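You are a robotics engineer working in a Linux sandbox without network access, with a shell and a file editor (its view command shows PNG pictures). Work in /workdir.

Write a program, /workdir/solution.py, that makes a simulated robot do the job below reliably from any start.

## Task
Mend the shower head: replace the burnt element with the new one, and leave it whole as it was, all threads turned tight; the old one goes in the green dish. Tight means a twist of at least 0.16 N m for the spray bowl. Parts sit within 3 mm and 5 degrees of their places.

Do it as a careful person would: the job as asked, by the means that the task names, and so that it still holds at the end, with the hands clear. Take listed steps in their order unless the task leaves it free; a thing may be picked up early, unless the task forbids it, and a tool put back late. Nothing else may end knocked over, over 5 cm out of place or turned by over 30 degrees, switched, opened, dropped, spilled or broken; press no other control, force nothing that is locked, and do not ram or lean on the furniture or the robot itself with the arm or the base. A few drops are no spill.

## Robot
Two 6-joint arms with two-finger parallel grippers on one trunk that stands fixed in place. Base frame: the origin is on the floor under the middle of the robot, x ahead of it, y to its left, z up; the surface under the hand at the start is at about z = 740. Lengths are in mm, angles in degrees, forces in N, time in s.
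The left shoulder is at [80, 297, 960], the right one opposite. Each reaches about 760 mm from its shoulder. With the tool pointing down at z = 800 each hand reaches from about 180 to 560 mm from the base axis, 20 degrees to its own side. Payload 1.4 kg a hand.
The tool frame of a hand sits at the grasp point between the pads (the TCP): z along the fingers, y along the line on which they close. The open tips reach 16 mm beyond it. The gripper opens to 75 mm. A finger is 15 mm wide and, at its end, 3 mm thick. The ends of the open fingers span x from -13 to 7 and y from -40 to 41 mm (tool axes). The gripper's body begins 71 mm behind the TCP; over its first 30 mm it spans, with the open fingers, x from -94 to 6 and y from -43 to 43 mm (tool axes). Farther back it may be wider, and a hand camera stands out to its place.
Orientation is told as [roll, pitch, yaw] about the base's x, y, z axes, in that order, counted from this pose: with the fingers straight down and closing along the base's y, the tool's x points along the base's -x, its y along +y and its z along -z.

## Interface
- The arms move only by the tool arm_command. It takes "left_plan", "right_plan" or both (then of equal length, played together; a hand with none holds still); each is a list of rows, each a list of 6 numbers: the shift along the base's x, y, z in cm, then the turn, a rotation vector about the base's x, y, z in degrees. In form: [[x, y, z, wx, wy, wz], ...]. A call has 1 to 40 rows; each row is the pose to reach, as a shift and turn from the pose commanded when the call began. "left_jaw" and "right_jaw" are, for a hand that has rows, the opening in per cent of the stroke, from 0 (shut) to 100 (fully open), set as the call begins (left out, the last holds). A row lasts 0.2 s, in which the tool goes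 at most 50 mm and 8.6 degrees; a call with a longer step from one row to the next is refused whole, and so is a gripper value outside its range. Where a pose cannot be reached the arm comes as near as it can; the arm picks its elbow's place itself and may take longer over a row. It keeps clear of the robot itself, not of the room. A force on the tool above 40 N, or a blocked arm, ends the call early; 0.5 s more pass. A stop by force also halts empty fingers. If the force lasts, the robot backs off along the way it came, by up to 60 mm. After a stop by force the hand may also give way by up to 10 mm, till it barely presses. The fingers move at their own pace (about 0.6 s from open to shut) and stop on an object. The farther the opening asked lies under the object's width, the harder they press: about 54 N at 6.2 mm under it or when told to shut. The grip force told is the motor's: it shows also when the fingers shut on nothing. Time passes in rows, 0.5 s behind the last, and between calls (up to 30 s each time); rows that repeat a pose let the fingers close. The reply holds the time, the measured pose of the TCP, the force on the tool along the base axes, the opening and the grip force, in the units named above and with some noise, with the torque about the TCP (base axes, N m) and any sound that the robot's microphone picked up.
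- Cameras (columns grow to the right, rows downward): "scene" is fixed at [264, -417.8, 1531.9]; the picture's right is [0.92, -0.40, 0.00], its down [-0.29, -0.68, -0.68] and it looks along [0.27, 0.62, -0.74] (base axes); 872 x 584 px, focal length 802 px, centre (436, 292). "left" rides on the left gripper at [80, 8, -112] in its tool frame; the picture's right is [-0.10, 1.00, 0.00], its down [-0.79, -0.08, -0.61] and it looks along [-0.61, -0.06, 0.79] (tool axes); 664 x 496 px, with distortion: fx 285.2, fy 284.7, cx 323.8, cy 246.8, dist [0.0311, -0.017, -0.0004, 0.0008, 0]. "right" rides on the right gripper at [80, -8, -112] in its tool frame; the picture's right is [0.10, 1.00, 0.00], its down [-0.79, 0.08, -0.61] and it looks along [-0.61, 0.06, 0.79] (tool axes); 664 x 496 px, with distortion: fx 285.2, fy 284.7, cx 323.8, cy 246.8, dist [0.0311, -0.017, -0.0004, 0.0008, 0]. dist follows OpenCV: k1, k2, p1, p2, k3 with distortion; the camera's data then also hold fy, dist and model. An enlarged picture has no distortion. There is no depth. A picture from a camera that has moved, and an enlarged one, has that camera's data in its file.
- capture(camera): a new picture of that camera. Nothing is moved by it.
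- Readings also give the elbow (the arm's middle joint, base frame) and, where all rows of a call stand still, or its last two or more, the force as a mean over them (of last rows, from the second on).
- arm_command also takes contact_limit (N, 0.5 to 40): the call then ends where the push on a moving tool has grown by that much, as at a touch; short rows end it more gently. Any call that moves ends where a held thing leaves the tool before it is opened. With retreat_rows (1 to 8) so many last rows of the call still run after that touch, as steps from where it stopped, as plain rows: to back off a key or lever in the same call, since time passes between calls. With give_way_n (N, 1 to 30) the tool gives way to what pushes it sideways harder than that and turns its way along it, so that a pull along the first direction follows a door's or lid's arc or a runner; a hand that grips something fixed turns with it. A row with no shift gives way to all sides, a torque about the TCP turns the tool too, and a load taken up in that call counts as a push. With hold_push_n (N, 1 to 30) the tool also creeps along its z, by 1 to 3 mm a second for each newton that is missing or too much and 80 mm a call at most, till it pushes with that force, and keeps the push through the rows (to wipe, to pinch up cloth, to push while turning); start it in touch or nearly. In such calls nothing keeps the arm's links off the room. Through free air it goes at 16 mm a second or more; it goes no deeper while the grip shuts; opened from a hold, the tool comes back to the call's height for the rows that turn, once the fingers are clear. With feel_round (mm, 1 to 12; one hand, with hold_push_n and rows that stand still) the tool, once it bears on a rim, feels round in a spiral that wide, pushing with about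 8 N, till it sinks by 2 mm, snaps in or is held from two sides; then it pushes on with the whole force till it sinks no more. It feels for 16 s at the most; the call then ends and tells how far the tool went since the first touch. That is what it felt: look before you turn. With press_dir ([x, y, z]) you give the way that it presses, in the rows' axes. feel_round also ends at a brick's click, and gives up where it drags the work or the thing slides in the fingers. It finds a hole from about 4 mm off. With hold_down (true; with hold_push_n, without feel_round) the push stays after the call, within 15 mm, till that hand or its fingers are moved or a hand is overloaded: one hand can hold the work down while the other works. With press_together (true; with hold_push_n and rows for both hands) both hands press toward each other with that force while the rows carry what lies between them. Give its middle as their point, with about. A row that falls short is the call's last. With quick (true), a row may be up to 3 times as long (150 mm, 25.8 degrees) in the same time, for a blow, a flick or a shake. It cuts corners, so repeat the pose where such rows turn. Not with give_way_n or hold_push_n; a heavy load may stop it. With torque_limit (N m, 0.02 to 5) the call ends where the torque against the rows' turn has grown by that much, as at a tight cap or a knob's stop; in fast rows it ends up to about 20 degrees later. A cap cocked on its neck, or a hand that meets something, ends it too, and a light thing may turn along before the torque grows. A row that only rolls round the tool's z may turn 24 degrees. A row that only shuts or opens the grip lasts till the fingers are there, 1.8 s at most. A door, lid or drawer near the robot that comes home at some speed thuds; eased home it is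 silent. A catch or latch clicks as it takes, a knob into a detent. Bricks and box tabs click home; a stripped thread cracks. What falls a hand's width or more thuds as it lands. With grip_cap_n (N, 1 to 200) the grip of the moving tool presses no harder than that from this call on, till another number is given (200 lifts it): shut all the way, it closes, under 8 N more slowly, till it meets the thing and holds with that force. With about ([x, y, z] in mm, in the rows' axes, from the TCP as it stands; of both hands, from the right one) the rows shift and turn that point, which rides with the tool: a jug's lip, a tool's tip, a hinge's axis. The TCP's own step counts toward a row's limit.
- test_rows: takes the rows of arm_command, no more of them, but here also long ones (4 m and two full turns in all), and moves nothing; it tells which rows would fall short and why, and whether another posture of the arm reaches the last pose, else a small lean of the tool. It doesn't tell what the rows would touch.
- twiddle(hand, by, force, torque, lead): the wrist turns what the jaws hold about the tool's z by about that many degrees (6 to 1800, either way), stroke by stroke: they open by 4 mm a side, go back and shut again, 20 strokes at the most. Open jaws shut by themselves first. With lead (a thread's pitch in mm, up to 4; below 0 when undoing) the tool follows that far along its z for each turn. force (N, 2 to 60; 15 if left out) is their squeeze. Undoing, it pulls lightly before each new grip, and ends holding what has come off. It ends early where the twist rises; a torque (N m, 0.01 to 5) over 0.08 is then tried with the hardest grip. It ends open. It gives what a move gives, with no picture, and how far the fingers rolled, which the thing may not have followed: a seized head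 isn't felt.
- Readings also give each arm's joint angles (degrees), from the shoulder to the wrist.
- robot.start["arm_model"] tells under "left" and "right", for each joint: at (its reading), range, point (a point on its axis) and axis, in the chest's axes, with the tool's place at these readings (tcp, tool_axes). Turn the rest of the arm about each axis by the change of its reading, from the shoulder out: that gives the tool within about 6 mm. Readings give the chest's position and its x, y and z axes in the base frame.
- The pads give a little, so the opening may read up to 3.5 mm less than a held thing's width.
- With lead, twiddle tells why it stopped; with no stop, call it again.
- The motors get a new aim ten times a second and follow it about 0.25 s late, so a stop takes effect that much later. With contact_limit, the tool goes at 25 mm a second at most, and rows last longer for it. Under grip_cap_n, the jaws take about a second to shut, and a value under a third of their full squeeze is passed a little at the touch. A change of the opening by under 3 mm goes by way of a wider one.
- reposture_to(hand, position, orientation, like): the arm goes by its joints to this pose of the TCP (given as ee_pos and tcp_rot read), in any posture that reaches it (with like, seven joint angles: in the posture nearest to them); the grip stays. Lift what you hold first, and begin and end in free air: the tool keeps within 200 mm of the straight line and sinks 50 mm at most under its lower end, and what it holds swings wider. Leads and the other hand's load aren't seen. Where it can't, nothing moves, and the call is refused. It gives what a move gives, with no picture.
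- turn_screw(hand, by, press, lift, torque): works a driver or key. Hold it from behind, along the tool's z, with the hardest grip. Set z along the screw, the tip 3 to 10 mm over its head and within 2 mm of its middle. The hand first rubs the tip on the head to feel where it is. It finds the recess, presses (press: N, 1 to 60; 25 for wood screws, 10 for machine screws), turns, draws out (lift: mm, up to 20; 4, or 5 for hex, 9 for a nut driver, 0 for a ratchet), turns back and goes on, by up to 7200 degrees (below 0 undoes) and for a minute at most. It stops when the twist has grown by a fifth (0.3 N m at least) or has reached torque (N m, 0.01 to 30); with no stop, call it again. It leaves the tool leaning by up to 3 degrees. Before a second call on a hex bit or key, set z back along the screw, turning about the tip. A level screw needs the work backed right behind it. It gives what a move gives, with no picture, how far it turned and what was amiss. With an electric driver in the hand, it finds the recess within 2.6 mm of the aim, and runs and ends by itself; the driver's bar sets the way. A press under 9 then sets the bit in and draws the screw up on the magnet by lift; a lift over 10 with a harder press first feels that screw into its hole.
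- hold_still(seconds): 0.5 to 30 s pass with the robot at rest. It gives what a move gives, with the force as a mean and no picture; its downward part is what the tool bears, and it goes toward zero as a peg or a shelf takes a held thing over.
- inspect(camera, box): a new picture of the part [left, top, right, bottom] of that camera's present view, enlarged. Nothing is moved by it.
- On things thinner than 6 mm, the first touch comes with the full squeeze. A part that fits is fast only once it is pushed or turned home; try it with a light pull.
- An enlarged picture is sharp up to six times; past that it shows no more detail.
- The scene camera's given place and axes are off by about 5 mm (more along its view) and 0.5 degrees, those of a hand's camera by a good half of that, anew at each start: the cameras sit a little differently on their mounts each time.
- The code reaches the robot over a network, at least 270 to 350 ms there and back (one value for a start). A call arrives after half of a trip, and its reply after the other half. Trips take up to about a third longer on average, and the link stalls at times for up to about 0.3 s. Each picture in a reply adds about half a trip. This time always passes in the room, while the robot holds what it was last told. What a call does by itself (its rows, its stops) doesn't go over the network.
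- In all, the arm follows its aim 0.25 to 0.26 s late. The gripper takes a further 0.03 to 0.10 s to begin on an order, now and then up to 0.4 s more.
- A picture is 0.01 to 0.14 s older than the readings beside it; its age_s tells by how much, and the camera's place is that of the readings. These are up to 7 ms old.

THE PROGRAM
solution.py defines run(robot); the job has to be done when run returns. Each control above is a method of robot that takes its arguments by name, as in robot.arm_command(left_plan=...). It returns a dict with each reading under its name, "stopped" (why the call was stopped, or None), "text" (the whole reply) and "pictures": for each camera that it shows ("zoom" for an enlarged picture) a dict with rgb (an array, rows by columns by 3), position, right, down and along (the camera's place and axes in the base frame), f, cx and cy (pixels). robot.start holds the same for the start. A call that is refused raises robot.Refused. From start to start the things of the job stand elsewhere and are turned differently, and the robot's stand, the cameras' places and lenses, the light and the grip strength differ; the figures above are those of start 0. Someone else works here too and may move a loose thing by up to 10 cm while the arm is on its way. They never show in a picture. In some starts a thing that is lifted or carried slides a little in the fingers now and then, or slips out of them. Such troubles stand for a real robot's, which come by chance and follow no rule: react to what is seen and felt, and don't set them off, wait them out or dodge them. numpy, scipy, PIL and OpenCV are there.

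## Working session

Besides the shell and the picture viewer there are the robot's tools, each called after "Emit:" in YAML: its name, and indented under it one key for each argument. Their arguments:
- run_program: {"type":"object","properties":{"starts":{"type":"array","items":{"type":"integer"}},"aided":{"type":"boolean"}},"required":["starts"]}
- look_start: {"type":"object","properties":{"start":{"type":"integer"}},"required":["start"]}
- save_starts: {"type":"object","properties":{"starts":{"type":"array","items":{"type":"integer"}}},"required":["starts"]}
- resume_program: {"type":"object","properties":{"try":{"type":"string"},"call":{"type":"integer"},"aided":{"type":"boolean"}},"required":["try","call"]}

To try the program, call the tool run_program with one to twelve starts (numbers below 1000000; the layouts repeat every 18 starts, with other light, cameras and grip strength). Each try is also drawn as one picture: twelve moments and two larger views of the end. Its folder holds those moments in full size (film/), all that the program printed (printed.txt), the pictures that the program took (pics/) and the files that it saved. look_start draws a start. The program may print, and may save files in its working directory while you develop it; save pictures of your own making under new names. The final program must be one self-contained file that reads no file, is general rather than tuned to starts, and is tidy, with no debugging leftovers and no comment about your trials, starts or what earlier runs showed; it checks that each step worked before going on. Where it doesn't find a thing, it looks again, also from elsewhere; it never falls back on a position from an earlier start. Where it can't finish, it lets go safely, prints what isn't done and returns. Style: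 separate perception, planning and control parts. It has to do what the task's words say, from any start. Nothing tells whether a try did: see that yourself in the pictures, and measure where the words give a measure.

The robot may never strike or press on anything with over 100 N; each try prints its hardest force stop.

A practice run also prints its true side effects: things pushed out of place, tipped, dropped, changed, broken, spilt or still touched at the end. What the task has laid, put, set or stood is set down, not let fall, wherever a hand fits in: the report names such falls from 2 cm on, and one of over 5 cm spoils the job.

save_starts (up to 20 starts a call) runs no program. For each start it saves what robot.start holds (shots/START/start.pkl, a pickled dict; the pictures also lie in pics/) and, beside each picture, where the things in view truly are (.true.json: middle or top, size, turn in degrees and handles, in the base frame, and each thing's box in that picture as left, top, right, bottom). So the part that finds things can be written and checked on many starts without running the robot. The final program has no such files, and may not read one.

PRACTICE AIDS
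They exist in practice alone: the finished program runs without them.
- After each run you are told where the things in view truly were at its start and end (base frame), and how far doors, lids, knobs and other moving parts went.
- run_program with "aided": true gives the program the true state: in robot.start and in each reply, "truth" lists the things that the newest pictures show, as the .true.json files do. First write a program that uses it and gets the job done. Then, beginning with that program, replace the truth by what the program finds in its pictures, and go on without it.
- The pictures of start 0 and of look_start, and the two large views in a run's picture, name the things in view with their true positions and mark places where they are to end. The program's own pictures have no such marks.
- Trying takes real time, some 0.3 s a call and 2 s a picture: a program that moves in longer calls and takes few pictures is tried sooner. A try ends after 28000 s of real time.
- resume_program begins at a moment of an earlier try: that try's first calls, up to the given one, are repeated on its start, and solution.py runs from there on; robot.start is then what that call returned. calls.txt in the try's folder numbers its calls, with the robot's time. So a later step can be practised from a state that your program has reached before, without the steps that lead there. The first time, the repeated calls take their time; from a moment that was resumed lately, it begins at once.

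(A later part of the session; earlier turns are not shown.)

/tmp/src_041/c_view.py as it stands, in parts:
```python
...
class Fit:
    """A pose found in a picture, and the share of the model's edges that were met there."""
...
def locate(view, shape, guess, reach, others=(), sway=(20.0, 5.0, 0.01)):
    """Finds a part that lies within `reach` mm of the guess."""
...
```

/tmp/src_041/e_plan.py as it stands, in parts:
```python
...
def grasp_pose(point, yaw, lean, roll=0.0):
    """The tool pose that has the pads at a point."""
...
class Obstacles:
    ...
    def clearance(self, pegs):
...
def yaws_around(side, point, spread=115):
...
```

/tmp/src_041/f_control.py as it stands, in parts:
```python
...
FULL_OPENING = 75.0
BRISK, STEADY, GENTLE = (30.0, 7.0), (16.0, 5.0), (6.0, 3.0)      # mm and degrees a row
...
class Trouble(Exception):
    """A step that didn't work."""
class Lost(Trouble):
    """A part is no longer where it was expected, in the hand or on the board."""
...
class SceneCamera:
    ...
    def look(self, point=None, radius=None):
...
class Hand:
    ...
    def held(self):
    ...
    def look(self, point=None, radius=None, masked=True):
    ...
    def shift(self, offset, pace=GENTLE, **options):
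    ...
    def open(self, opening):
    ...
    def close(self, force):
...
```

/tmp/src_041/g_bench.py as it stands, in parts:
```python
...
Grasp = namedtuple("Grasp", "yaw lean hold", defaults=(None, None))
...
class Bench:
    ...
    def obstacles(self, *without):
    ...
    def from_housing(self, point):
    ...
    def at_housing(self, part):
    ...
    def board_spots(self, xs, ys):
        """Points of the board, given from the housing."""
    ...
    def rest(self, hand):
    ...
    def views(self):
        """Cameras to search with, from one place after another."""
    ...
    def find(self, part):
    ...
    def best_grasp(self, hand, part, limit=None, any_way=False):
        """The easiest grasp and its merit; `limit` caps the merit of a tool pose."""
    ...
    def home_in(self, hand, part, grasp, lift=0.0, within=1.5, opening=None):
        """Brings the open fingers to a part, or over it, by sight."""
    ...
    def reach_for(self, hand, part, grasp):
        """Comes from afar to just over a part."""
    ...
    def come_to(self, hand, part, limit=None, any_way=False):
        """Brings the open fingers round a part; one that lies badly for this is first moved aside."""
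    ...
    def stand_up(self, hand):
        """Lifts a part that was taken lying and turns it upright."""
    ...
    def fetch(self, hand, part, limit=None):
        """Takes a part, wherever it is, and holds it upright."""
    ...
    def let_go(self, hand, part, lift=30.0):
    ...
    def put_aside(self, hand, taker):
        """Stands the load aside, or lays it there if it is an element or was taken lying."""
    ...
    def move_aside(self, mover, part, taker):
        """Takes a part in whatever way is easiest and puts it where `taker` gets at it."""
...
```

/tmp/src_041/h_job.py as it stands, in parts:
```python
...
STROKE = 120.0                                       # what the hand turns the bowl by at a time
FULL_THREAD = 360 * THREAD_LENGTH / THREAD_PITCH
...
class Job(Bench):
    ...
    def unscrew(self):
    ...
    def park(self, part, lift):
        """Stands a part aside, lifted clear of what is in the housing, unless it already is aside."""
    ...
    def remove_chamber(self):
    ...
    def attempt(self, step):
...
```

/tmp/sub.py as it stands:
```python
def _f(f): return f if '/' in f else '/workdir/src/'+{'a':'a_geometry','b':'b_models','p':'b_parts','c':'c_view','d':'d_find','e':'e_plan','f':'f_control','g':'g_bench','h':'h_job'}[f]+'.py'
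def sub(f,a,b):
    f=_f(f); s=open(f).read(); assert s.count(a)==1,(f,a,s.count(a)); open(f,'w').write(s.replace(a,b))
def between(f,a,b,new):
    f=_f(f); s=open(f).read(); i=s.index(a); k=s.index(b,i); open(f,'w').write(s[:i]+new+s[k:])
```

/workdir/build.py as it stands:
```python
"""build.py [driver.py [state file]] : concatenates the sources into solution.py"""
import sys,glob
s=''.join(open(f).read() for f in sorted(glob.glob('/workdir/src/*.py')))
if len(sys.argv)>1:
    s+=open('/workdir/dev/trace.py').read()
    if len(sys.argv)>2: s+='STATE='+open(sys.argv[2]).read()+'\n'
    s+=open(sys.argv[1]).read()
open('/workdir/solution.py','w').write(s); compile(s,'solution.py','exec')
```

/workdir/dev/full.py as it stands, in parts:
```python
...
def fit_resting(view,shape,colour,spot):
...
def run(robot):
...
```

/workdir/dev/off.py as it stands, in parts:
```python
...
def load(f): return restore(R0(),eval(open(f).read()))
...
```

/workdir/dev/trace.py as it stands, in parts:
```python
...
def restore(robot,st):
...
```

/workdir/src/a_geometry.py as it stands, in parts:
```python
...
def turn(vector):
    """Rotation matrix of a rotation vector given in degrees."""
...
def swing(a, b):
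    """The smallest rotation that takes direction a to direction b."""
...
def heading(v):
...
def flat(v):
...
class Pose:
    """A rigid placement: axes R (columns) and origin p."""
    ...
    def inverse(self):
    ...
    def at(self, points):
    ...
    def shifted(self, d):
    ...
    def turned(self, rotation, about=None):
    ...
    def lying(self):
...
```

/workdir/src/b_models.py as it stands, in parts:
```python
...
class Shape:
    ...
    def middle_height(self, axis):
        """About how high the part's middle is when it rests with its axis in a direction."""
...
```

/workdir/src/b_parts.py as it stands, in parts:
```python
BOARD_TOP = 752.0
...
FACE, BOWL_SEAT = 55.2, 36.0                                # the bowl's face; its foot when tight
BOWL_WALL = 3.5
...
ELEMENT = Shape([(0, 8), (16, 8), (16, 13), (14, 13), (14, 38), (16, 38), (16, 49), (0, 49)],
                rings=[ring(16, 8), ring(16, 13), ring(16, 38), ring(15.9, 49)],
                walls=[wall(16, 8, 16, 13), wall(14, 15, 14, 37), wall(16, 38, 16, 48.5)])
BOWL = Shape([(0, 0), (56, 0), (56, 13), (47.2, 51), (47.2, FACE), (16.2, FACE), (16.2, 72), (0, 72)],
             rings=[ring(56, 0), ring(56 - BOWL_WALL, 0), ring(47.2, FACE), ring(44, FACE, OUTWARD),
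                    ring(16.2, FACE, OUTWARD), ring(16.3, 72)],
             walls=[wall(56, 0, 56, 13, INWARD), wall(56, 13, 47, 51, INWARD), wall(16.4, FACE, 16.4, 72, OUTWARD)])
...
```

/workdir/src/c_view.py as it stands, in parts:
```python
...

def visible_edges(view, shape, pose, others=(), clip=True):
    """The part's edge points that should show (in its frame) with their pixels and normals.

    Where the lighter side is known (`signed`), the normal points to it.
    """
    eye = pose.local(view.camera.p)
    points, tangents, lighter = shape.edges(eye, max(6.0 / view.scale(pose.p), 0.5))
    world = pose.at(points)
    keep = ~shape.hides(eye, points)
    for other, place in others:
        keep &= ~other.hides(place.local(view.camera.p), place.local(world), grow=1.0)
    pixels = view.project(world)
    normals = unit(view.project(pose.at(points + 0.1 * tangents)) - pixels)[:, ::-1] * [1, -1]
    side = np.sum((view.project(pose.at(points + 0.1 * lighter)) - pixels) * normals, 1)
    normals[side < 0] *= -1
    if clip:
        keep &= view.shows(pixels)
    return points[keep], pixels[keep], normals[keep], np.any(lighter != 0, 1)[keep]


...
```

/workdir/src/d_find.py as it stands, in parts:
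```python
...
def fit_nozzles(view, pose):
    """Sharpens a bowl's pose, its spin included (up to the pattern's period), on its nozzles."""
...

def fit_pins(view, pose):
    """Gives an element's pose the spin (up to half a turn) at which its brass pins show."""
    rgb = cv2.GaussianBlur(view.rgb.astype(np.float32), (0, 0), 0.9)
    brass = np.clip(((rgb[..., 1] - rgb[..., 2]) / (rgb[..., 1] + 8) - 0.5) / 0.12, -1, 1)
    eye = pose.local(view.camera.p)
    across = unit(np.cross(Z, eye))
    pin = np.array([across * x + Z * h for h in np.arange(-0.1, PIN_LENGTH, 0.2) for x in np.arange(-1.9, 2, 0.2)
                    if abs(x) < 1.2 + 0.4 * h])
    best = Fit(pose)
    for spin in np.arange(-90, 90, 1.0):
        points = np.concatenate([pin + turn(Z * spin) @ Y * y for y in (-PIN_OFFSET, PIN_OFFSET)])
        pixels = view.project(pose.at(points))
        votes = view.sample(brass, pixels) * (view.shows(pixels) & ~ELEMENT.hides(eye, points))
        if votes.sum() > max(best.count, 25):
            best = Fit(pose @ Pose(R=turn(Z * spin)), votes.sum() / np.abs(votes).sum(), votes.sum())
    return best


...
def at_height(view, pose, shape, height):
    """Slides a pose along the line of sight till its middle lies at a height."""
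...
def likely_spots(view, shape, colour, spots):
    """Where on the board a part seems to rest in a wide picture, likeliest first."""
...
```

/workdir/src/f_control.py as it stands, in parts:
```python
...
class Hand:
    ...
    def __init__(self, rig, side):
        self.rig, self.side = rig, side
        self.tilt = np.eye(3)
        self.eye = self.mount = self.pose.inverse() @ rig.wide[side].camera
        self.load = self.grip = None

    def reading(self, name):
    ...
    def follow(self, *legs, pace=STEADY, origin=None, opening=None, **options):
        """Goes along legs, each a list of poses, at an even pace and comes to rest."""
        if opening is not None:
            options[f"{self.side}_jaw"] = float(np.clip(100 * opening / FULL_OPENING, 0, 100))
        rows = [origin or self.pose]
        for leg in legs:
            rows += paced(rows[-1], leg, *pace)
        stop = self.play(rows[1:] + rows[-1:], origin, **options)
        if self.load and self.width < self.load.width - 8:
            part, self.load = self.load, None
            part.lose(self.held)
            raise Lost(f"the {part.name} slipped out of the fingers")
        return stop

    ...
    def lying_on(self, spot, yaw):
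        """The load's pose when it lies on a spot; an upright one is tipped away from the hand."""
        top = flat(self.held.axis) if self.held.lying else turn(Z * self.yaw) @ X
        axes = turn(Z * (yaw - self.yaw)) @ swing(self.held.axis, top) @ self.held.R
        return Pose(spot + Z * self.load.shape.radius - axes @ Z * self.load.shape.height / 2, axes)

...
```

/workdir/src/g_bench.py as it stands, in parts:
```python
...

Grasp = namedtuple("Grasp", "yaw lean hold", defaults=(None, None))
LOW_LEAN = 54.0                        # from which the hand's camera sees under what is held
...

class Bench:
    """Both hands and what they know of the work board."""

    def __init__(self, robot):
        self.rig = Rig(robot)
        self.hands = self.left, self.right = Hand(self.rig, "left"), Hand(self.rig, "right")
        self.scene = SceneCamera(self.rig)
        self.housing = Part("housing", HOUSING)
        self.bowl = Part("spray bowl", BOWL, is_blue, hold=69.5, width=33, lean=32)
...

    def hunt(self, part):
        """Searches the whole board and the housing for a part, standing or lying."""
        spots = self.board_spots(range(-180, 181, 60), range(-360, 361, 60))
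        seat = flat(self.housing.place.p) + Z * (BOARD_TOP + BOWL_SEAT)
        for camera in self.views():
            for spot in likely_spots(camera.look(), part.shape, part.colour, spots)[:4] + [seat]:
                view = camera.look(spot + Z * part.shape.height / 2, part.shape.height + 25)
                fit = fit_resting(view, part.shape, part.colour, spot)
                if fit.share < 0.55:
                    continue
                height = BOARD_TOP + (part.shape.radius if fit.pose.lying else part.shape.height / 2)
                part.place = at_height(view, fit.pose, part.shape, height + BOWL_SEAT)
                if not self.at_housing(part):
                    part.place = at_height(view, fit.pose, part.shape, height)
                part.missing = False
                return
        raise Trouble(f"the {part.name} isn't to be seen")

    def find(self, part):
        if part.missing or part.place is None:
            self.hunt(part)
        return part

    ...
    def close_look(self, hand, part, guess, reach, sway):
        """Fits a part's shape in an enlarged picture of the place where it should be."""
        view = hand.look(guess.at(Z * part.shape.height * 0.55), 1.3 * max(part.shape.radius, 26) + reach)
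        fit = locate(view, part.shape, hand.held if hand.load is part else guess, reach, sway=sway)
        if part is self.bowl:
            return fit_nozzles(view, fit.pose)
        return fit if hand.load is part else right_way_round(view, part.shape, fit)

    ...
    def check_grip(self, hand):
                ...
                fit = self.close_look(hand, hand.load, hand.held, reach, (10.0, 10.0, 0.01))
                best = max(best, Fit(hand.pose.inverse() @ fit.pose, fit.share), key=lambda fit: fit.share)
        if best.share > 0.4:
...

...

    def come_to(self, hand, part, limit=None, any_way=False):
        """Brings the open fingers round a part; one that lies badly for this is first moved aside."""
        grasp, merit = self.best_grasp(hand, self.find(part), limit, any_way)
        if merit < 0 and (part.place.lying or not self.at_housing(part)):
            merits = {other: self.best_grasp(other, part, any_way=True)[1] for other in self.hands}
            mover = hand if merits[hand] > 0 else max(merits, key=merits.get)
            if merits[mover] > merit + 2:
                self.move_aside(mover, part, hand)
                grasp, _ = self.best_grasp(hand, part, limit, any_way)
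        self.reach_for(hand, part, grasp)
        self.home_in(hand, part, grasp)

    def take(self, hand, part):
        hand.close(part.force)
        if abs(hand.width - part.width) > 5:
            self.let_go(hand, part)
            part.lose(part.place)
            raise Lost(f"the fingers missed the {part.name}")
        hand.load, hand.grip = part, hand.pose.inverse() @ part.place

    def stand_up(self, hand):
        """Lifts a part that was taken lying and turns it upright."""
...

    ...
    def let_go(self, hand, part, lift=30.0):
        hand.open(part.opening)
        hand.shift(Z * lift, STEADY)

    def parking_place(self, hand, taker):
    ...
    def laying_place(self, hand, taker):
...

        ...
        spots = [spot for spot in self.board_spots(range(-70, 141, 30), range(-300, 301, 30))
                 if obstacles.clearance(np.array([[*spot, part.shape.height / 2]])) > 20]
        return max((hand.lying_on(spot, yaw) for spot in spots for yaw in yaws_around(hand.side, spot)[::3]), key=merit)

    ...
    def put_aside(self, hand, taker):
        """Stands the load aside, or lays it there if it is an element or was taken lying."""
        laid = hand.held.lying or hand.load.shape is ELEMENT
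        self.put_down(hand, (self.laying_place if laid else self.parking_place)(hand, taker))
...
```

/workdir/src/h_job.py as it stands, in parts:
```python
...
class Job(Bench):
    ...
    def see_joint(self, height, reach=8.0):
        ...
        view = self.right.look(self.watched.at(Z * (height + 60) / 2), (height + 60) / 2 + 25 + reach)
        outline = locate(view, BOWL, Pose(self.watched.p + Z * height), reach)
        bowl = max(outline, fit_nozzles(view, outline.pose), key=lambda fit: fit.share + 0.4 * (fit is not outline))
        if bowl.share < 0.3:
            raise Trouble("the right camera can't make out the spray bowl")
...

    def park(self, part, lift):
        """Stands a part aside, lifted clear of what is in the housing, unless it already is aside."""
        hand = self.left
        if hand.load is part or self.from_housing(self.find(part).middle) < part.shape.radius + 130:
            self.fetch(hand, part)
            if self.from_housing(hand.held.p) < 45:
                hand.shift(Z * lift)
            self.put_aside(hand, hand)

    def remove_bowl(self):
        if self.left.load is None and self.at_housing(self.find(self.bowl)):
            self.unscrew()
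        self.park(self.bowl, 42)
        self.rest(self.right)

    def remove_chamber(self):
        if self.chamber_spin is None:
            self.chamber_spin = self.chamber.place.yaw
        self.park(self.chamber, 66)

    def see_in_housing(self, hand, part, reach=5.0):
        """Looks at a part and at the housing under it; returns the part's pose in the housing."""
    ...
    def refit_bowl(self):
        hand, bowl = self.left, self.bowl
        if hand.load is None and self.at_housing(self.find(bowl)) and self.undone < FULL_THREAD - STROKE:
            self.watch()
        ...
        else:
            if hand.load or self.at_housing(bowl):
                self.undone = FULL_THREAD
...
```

```bash
cd /workdir && cat > /tmp/e.py <<'EOF'
exec(open('/tmp/sub.py').read())
between('g','Grasp = namedtuple(','class Bench:','''Grasp = namedtuple("Grasp", "yaw lean hold aside", defaults=(None, None, 0.0))
LOW_LEAN = 54.0                        # from which the hand's camera sees under what is held


class Part:
    """A part: its shape and colour, how it is held, and where it was last seen."""

    def __init__(self, name, shape, colour=None, hold=0.0, width=0.0, lean=30.0, force=40.0):
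        self.name, self.shape, self.colour = name, shape, colour
        self.hold, self.width, self.lean, self.force = hold, width, lean, force
        self.place, self.missing = None, False

    @property
    def middle(self):
        return self.place.at(Z * self.shape.height / 2)

    @property
    def opening(self):
        return min(self.width + (16 if self.place.lying else 24), FULL_OPENING)

    @property
    def taken_by_rim(self):
        return self.place.upturned and 2 * self.shape.radius > FULL_OPENING

    def lose(self, last_place):
        self.place, self.missing = last_place, True

    def tool(self, grasp, lift=0.0):
        """The tool pose of a grasp, whose yaw and lean count as if the part were first set straight.

        For a lying part the yaw counts from the heading of its top.
        """
        point = self.place.at(Z * (grasp.hold or self.hold))
        pose = grasp_pose(point, grasp.yaw + self.place.lying * heading(self.place.axis), grasp.lean or self.lean)
        pose = pose @ Pose(Y * grasp.aside)
        if self.place.tilt > 8:
            pose = pose.turned(swing(Z, self.place.upward), point)
        return pose.shifted(Z * (lift + self.place.lying * (2 + 12 * abs(pose.R[2, 1]))))

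    def grasps(self, side, any_way):
        """The grasps to choose from; unless `any_way`, those with which it can be held upright."""
        yaws = yaws_around(side, self.place.p)
        if self.place.upturned:
            rim = self.taken_by_rim * (self.shape.radius - BOWL_WALL / 2)
            return [Grasp(yaw, LOW_LEAN, self.shape.height - self.hold, aside) for yaw in yaws for aside in (-rim, rim)]
        if not self.place.lying:
            return [Grasp(yaw, lean) for yaw in yaws for lean in np.arange(self.lean, 61, 6)]
        if not any_way:
            return [Grasp(yaw, LOW_LEAN) for yaw in (0, -10, 10, -20, 20)]
        return [Grasp(yaw, lean + slant, hold) for yaw, lean in ((0, 90), (180, -90))
                for slant in (-15, 0, 15, 30, 45) for hold in (self.hold, self.shape.height / 2)]


''')
between('g','    def hunt(self, part):','    def find(self, part):','''    def grounded(self, view, pose, shape):
        """A pose found in a picture, moved along the line of sight onto the housing or else the board."""
        on_board, on_housing = (at_height(view, pose, shape, BOARD_TOP + rise + shape.middle_height(pose.axis))
                                for rise in (0, BOWL_SEAT))
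        return on_housing if self.from_housing(on_housing.at(Z * shape.height / 2)) < 45 else on_board

    def hunt(self, part):
        """Searches the whole board and the housing for a part, however it has come to rest."""
        spots = self.board_spots(range(-180, 181, 60), range(-360, 361, 60))
        seat = flat(self.housing.place.p) + Z * (BOARD_TOP + BOWL_SEAT)
        for camera in self.views():
            best = Fit(None)
            for spot in likely_spots(camera.look(), part.shape, part.colour, spots)[:4] + [seat]:
                if best.share < 0.72:
                    view = camera.look(spot + Z * part.shape.height / 2, part.shape.height + 25)
                    fit = fit_resting(view, part.shape, part.colour, spot)
                    best = better(best, Fit(self.grounded(view, fit.pose, part.shape), fit.share))
            if best.share > 0.6:
                part.place, part.missing = best.pose, False
                return
        raise Trouble(f"the {part.name} isn't to be seen")

''')
sub('g','best = max(best, Fit(hand.pose.inverse() @ fit.pose, fit.share), key=lambda fit: fit.share)','best = better(best, Fit(hand.pose.inverse() @ fit.pose, fit.share))')
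sub('c','''def visible_edges(''','''def better(*fits):
    return max(fits, key=lambda fit: fit.share)


def visible_edges(''')
sub('g','''            return fit_nozzles(view, fit.pose)
''','''            return sharpened(view, fit)
''')
sub('d','''def fit_pins(''','''def sharpened(view, outline):
    """The fit of a bowl's outline, or that of its nozzles where they show well."""
    nozzles = fit_nozzles(view, outline.pose)
    return better(Fit(nozzles.pose, outline.share), nozzles) if nozzles.share > 0.4 else outline


def fit_pins(''')
between('h','        outline = locate(view, BOWL, Pose(self.watched.p + Z * height), reach)','        if bowl.share < 0.3:','''        bowl = sharpened(view, locate(view, BOWL, Pose(self.watched.p + Z * height), reach))
''')
between('g','    def come_to(self, hand, part','    def stand_up(','''    def come_to(self, hand, part, limit=None, any_way=False):
        """Brings the open fingers round a part; one that lies badly for this is first moved aside."""
        grasp, merit = self.best_grasp(hand, self.find(part), limit, any_way)
        if part.place.upturned or merit < 0 and (part.place.lying or not self.at_housing(part)):
            merits = {other: self.best_grasp(other, part, any_way=True)[1] for other in self.hands}
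            mover = hand if merits[hand] > 0 else max(merits, key=merits.get)
            if part.place.upturned or merits[mover] > merit + 2:
                self.move_aside(mover, part, hand)
                grasp, _ = self.best_grasp(hand, part, limit, any_way)
        self.reach_for(hand, part, grasp)
        self.home_in(hand, part, grasp)

    def take(self, hand, part):
        hand.close(part.force)
        if hand.width < 1 or abs(hand.width - (BOWL_WALL if part.taken_by_rim else part.width)) > 5:
            self.let_go(hand, part)
            part.lose(part.place)
            raise Lost(f"the fingers missed the {part.name}")
        hand.load, hand.grip, hand.grip_width = part, hand.pose.inverse() @ part.place, hand.width

''')
sub('g','''        hand.shift(Z * lift, STEADY)
''','''        hand.shift(lift * (-hand.pose.axis if part.place.lying else Z), STEADY)
''')
sub('g','''if obstacles.clearance(np.array([[*spot, part.shape.height / 2]])) > 20]''','''if obstacles.clearance(np.array([[*spot, max(part.shape.radius, 25)]])) > 20]''')
sub('g','''        """Stands the load aside, or lays it there if it is an element or was taken lying."""
        laid = hand.held.lying or hand.load.shape is ELEMENT''','''        """Stands the load aside, or lays it there if it is an element or isn't upright."""
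        laid = hand.held.tilt > 50 or hand.load.shape is ELEMENT''')
sub('f','''        self.load = self.grip = None
''','''        self.load = self.grip = self.grip_width = None
''')
sub('f','self.width < self.load.width - 8','self.width < self.grip_width / 2')
between('f','''        """The load's pose when it lies on a spot; an upright''','        return Pose(spot + Z * self.load.shape.radius','''        """The load's pose when it lies on a spot; one that stands is tipped away from the hand."""
        end = flat(self.held.axis) if self.held.lying else turn(Z * self.yaw) @ X
        axes = turn(Z * (yaw - self.yaw)) @ swing(self.held.upward, end) @ self.held.R
''')
# the job
between('h','    def park(self, part, lift):','    def remove_chamber(','''    def park(self, part, lift):
        """Stands a part aside, lifted clear of what is in the housing, unless it already stands aside."""
        hand = self.left
        if (hand.load is part or self.find(part).place.tilt > 8
                or self.from_housing(part.middle) < part.shape.radius + 130):
            self.fetch(hand, part)
            if self.from_housing(hand.held.p) < 45:
                hand.shift(Z * lift)
            self.put_aside(hand, hand)

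    def on_thread(self):
        """Whether the bowl stands straight on the housing, with no hand on it."""
        return self.left.load is None and self.at_housing(self.find(self.bowl)) and self.bowl.place.tilt < 8

    def remove_bowl(self):
        if self.on_thread():
            self.unscrew()
        self.park(self.bowl, 42)
        self.rest(self.right)

''')
sub('h','if hand.load is None and self.at_housing(self.find(bowl)) and self.undone < FULL_THREAD - STROKE:','if self.on_thread() and self.undone < FULL_THREAD - STROKE:')
sub('h','            if hand.load or self.at_housing(bowl):','            if hand.load or self.at_housing(bowl) or bowl.place.tilt > 8:')
EOF
python /tmp/e.py
cat > dev/lostbowl.py <<'EOF'
exec(open('/workdir/dev/full.py').read().split('def run(robot)')[0]) if False else None
EOF
python - <<'EOF'
s=open('/workdir/dev/full.py').read().split('def run(robot)')[0]
s+='''def run(robot):
    j=restore(robot,STATE); j.undone=FULL_THREAD; j.bowl_spin=0.0; j.bowl.missing=True
    j.attempt(j.remove_bowl)
    j.attempt(j.withdraw)
'''
open('/workdir/dev/lostbowl.py','w').write(s)
EOF
python build.py dev/lostbowl.py runs/038_start40/state_prepare.txt; sed -n 84,90p runs/038_start40/calls.txt | cut -c1-150; sed -n 89,94p runs/041_start114/calls.txt | cut -c1-150
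```

```text
84 241.9 s arm_command
85 245.3 s arm_command
86 250.7 s arm_command
87 255.5 s arm_command
88 255.9 s capture
89 264.5 s inspect
90 268.9 s arm_command
89 257.1 s arm_command
90 261.0 s arm_command
91 266.9 s arm_command
92 271.6 s arm_command
93 272.0 s capture
94 283.0 s inspectTraceback (most recent call last):
  File "/workdir/build.py", line 6, in <module>
    if len(sys.argv)>2: s+='STATE='+open(sys.argv[2]).read()+'\n'
                                    ~~~~^^^^^^^^^^^^^
FileNotFoundError: [Errno 2] No such file or directory: 'runs/038_start40/state_prepare.txt'
```

```bash
cd /workdir && ls runs/038_start40/state* runs/034_start40/state* ; python build.py dev/lostbowl.py runs/034_start40/state_prepare.txt
```

```text
runs/034_start40/state_discard_burnt.txt
runs/034_start40/state_insert_new.txt
runs/034_start40/state_prepare.txt
runs/034_start40/state_refit_bowl.txt
runs/034_start40/state_refit_chamber.txt
runs/034_start40/state_remove_bowl.txt
runs/034_start40/state_remove_chamber.txtls: cannot access 'runs/038_start40/state*': No such file or directory
```

Emit:
resume_program:
  try: "038_start40"
  call: 87
  aided: true

```text
start 40: the program ran to its end; ended at 964 s after 157 calls; force stops 0; side effects: none; picture: runs/042_start40/film.png
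truly, at the start (base frame, mm): new element middle [449.0, 36.0, 776.0], turned 38.0 degrees; spray bowl middle [475.0, 140.0, 824.0], turned -90.0 degrees; scrap dish top [475.0, -125.0, 756.0], turned -90.0 degrees; shower housing middle [506.0, 140.0, 774.0], turned -90.0 degrees; green dish middle [475.0, -125.0, 763.0], turned -90.0 degrees; shower work board middle [535.0, 140.0, 761.0], turned -90.0 degrees
truly, at the end (base frame, mm): heating chamber middle [475.0, 139.0, 810.0], turned -89.0 degrees; new element middle [449.0, 36.0, 776.0], turned 38.0 degrees; spray bowl middle [433.0, 293.0, 788.0], turned -108.0 degrees; scrap dish top [475.0, -125.0, 756.0], turned -90.0 degrees
19 Trouble: the spray bowl isn't where it was
30 Trouble: the spray bowl isn't where it was
59 Trouble: the spray bowl isn't where it was
77 Trouble: the spray bowl slipped out of the fingers
88 Trouble: the spray bowl isn't where it was
114 Trouble: the spray bowl isn't where it was
141 Trouble: the spray bowl isn't where it was
166 Trouble: the spray bowl isn't where it was
```

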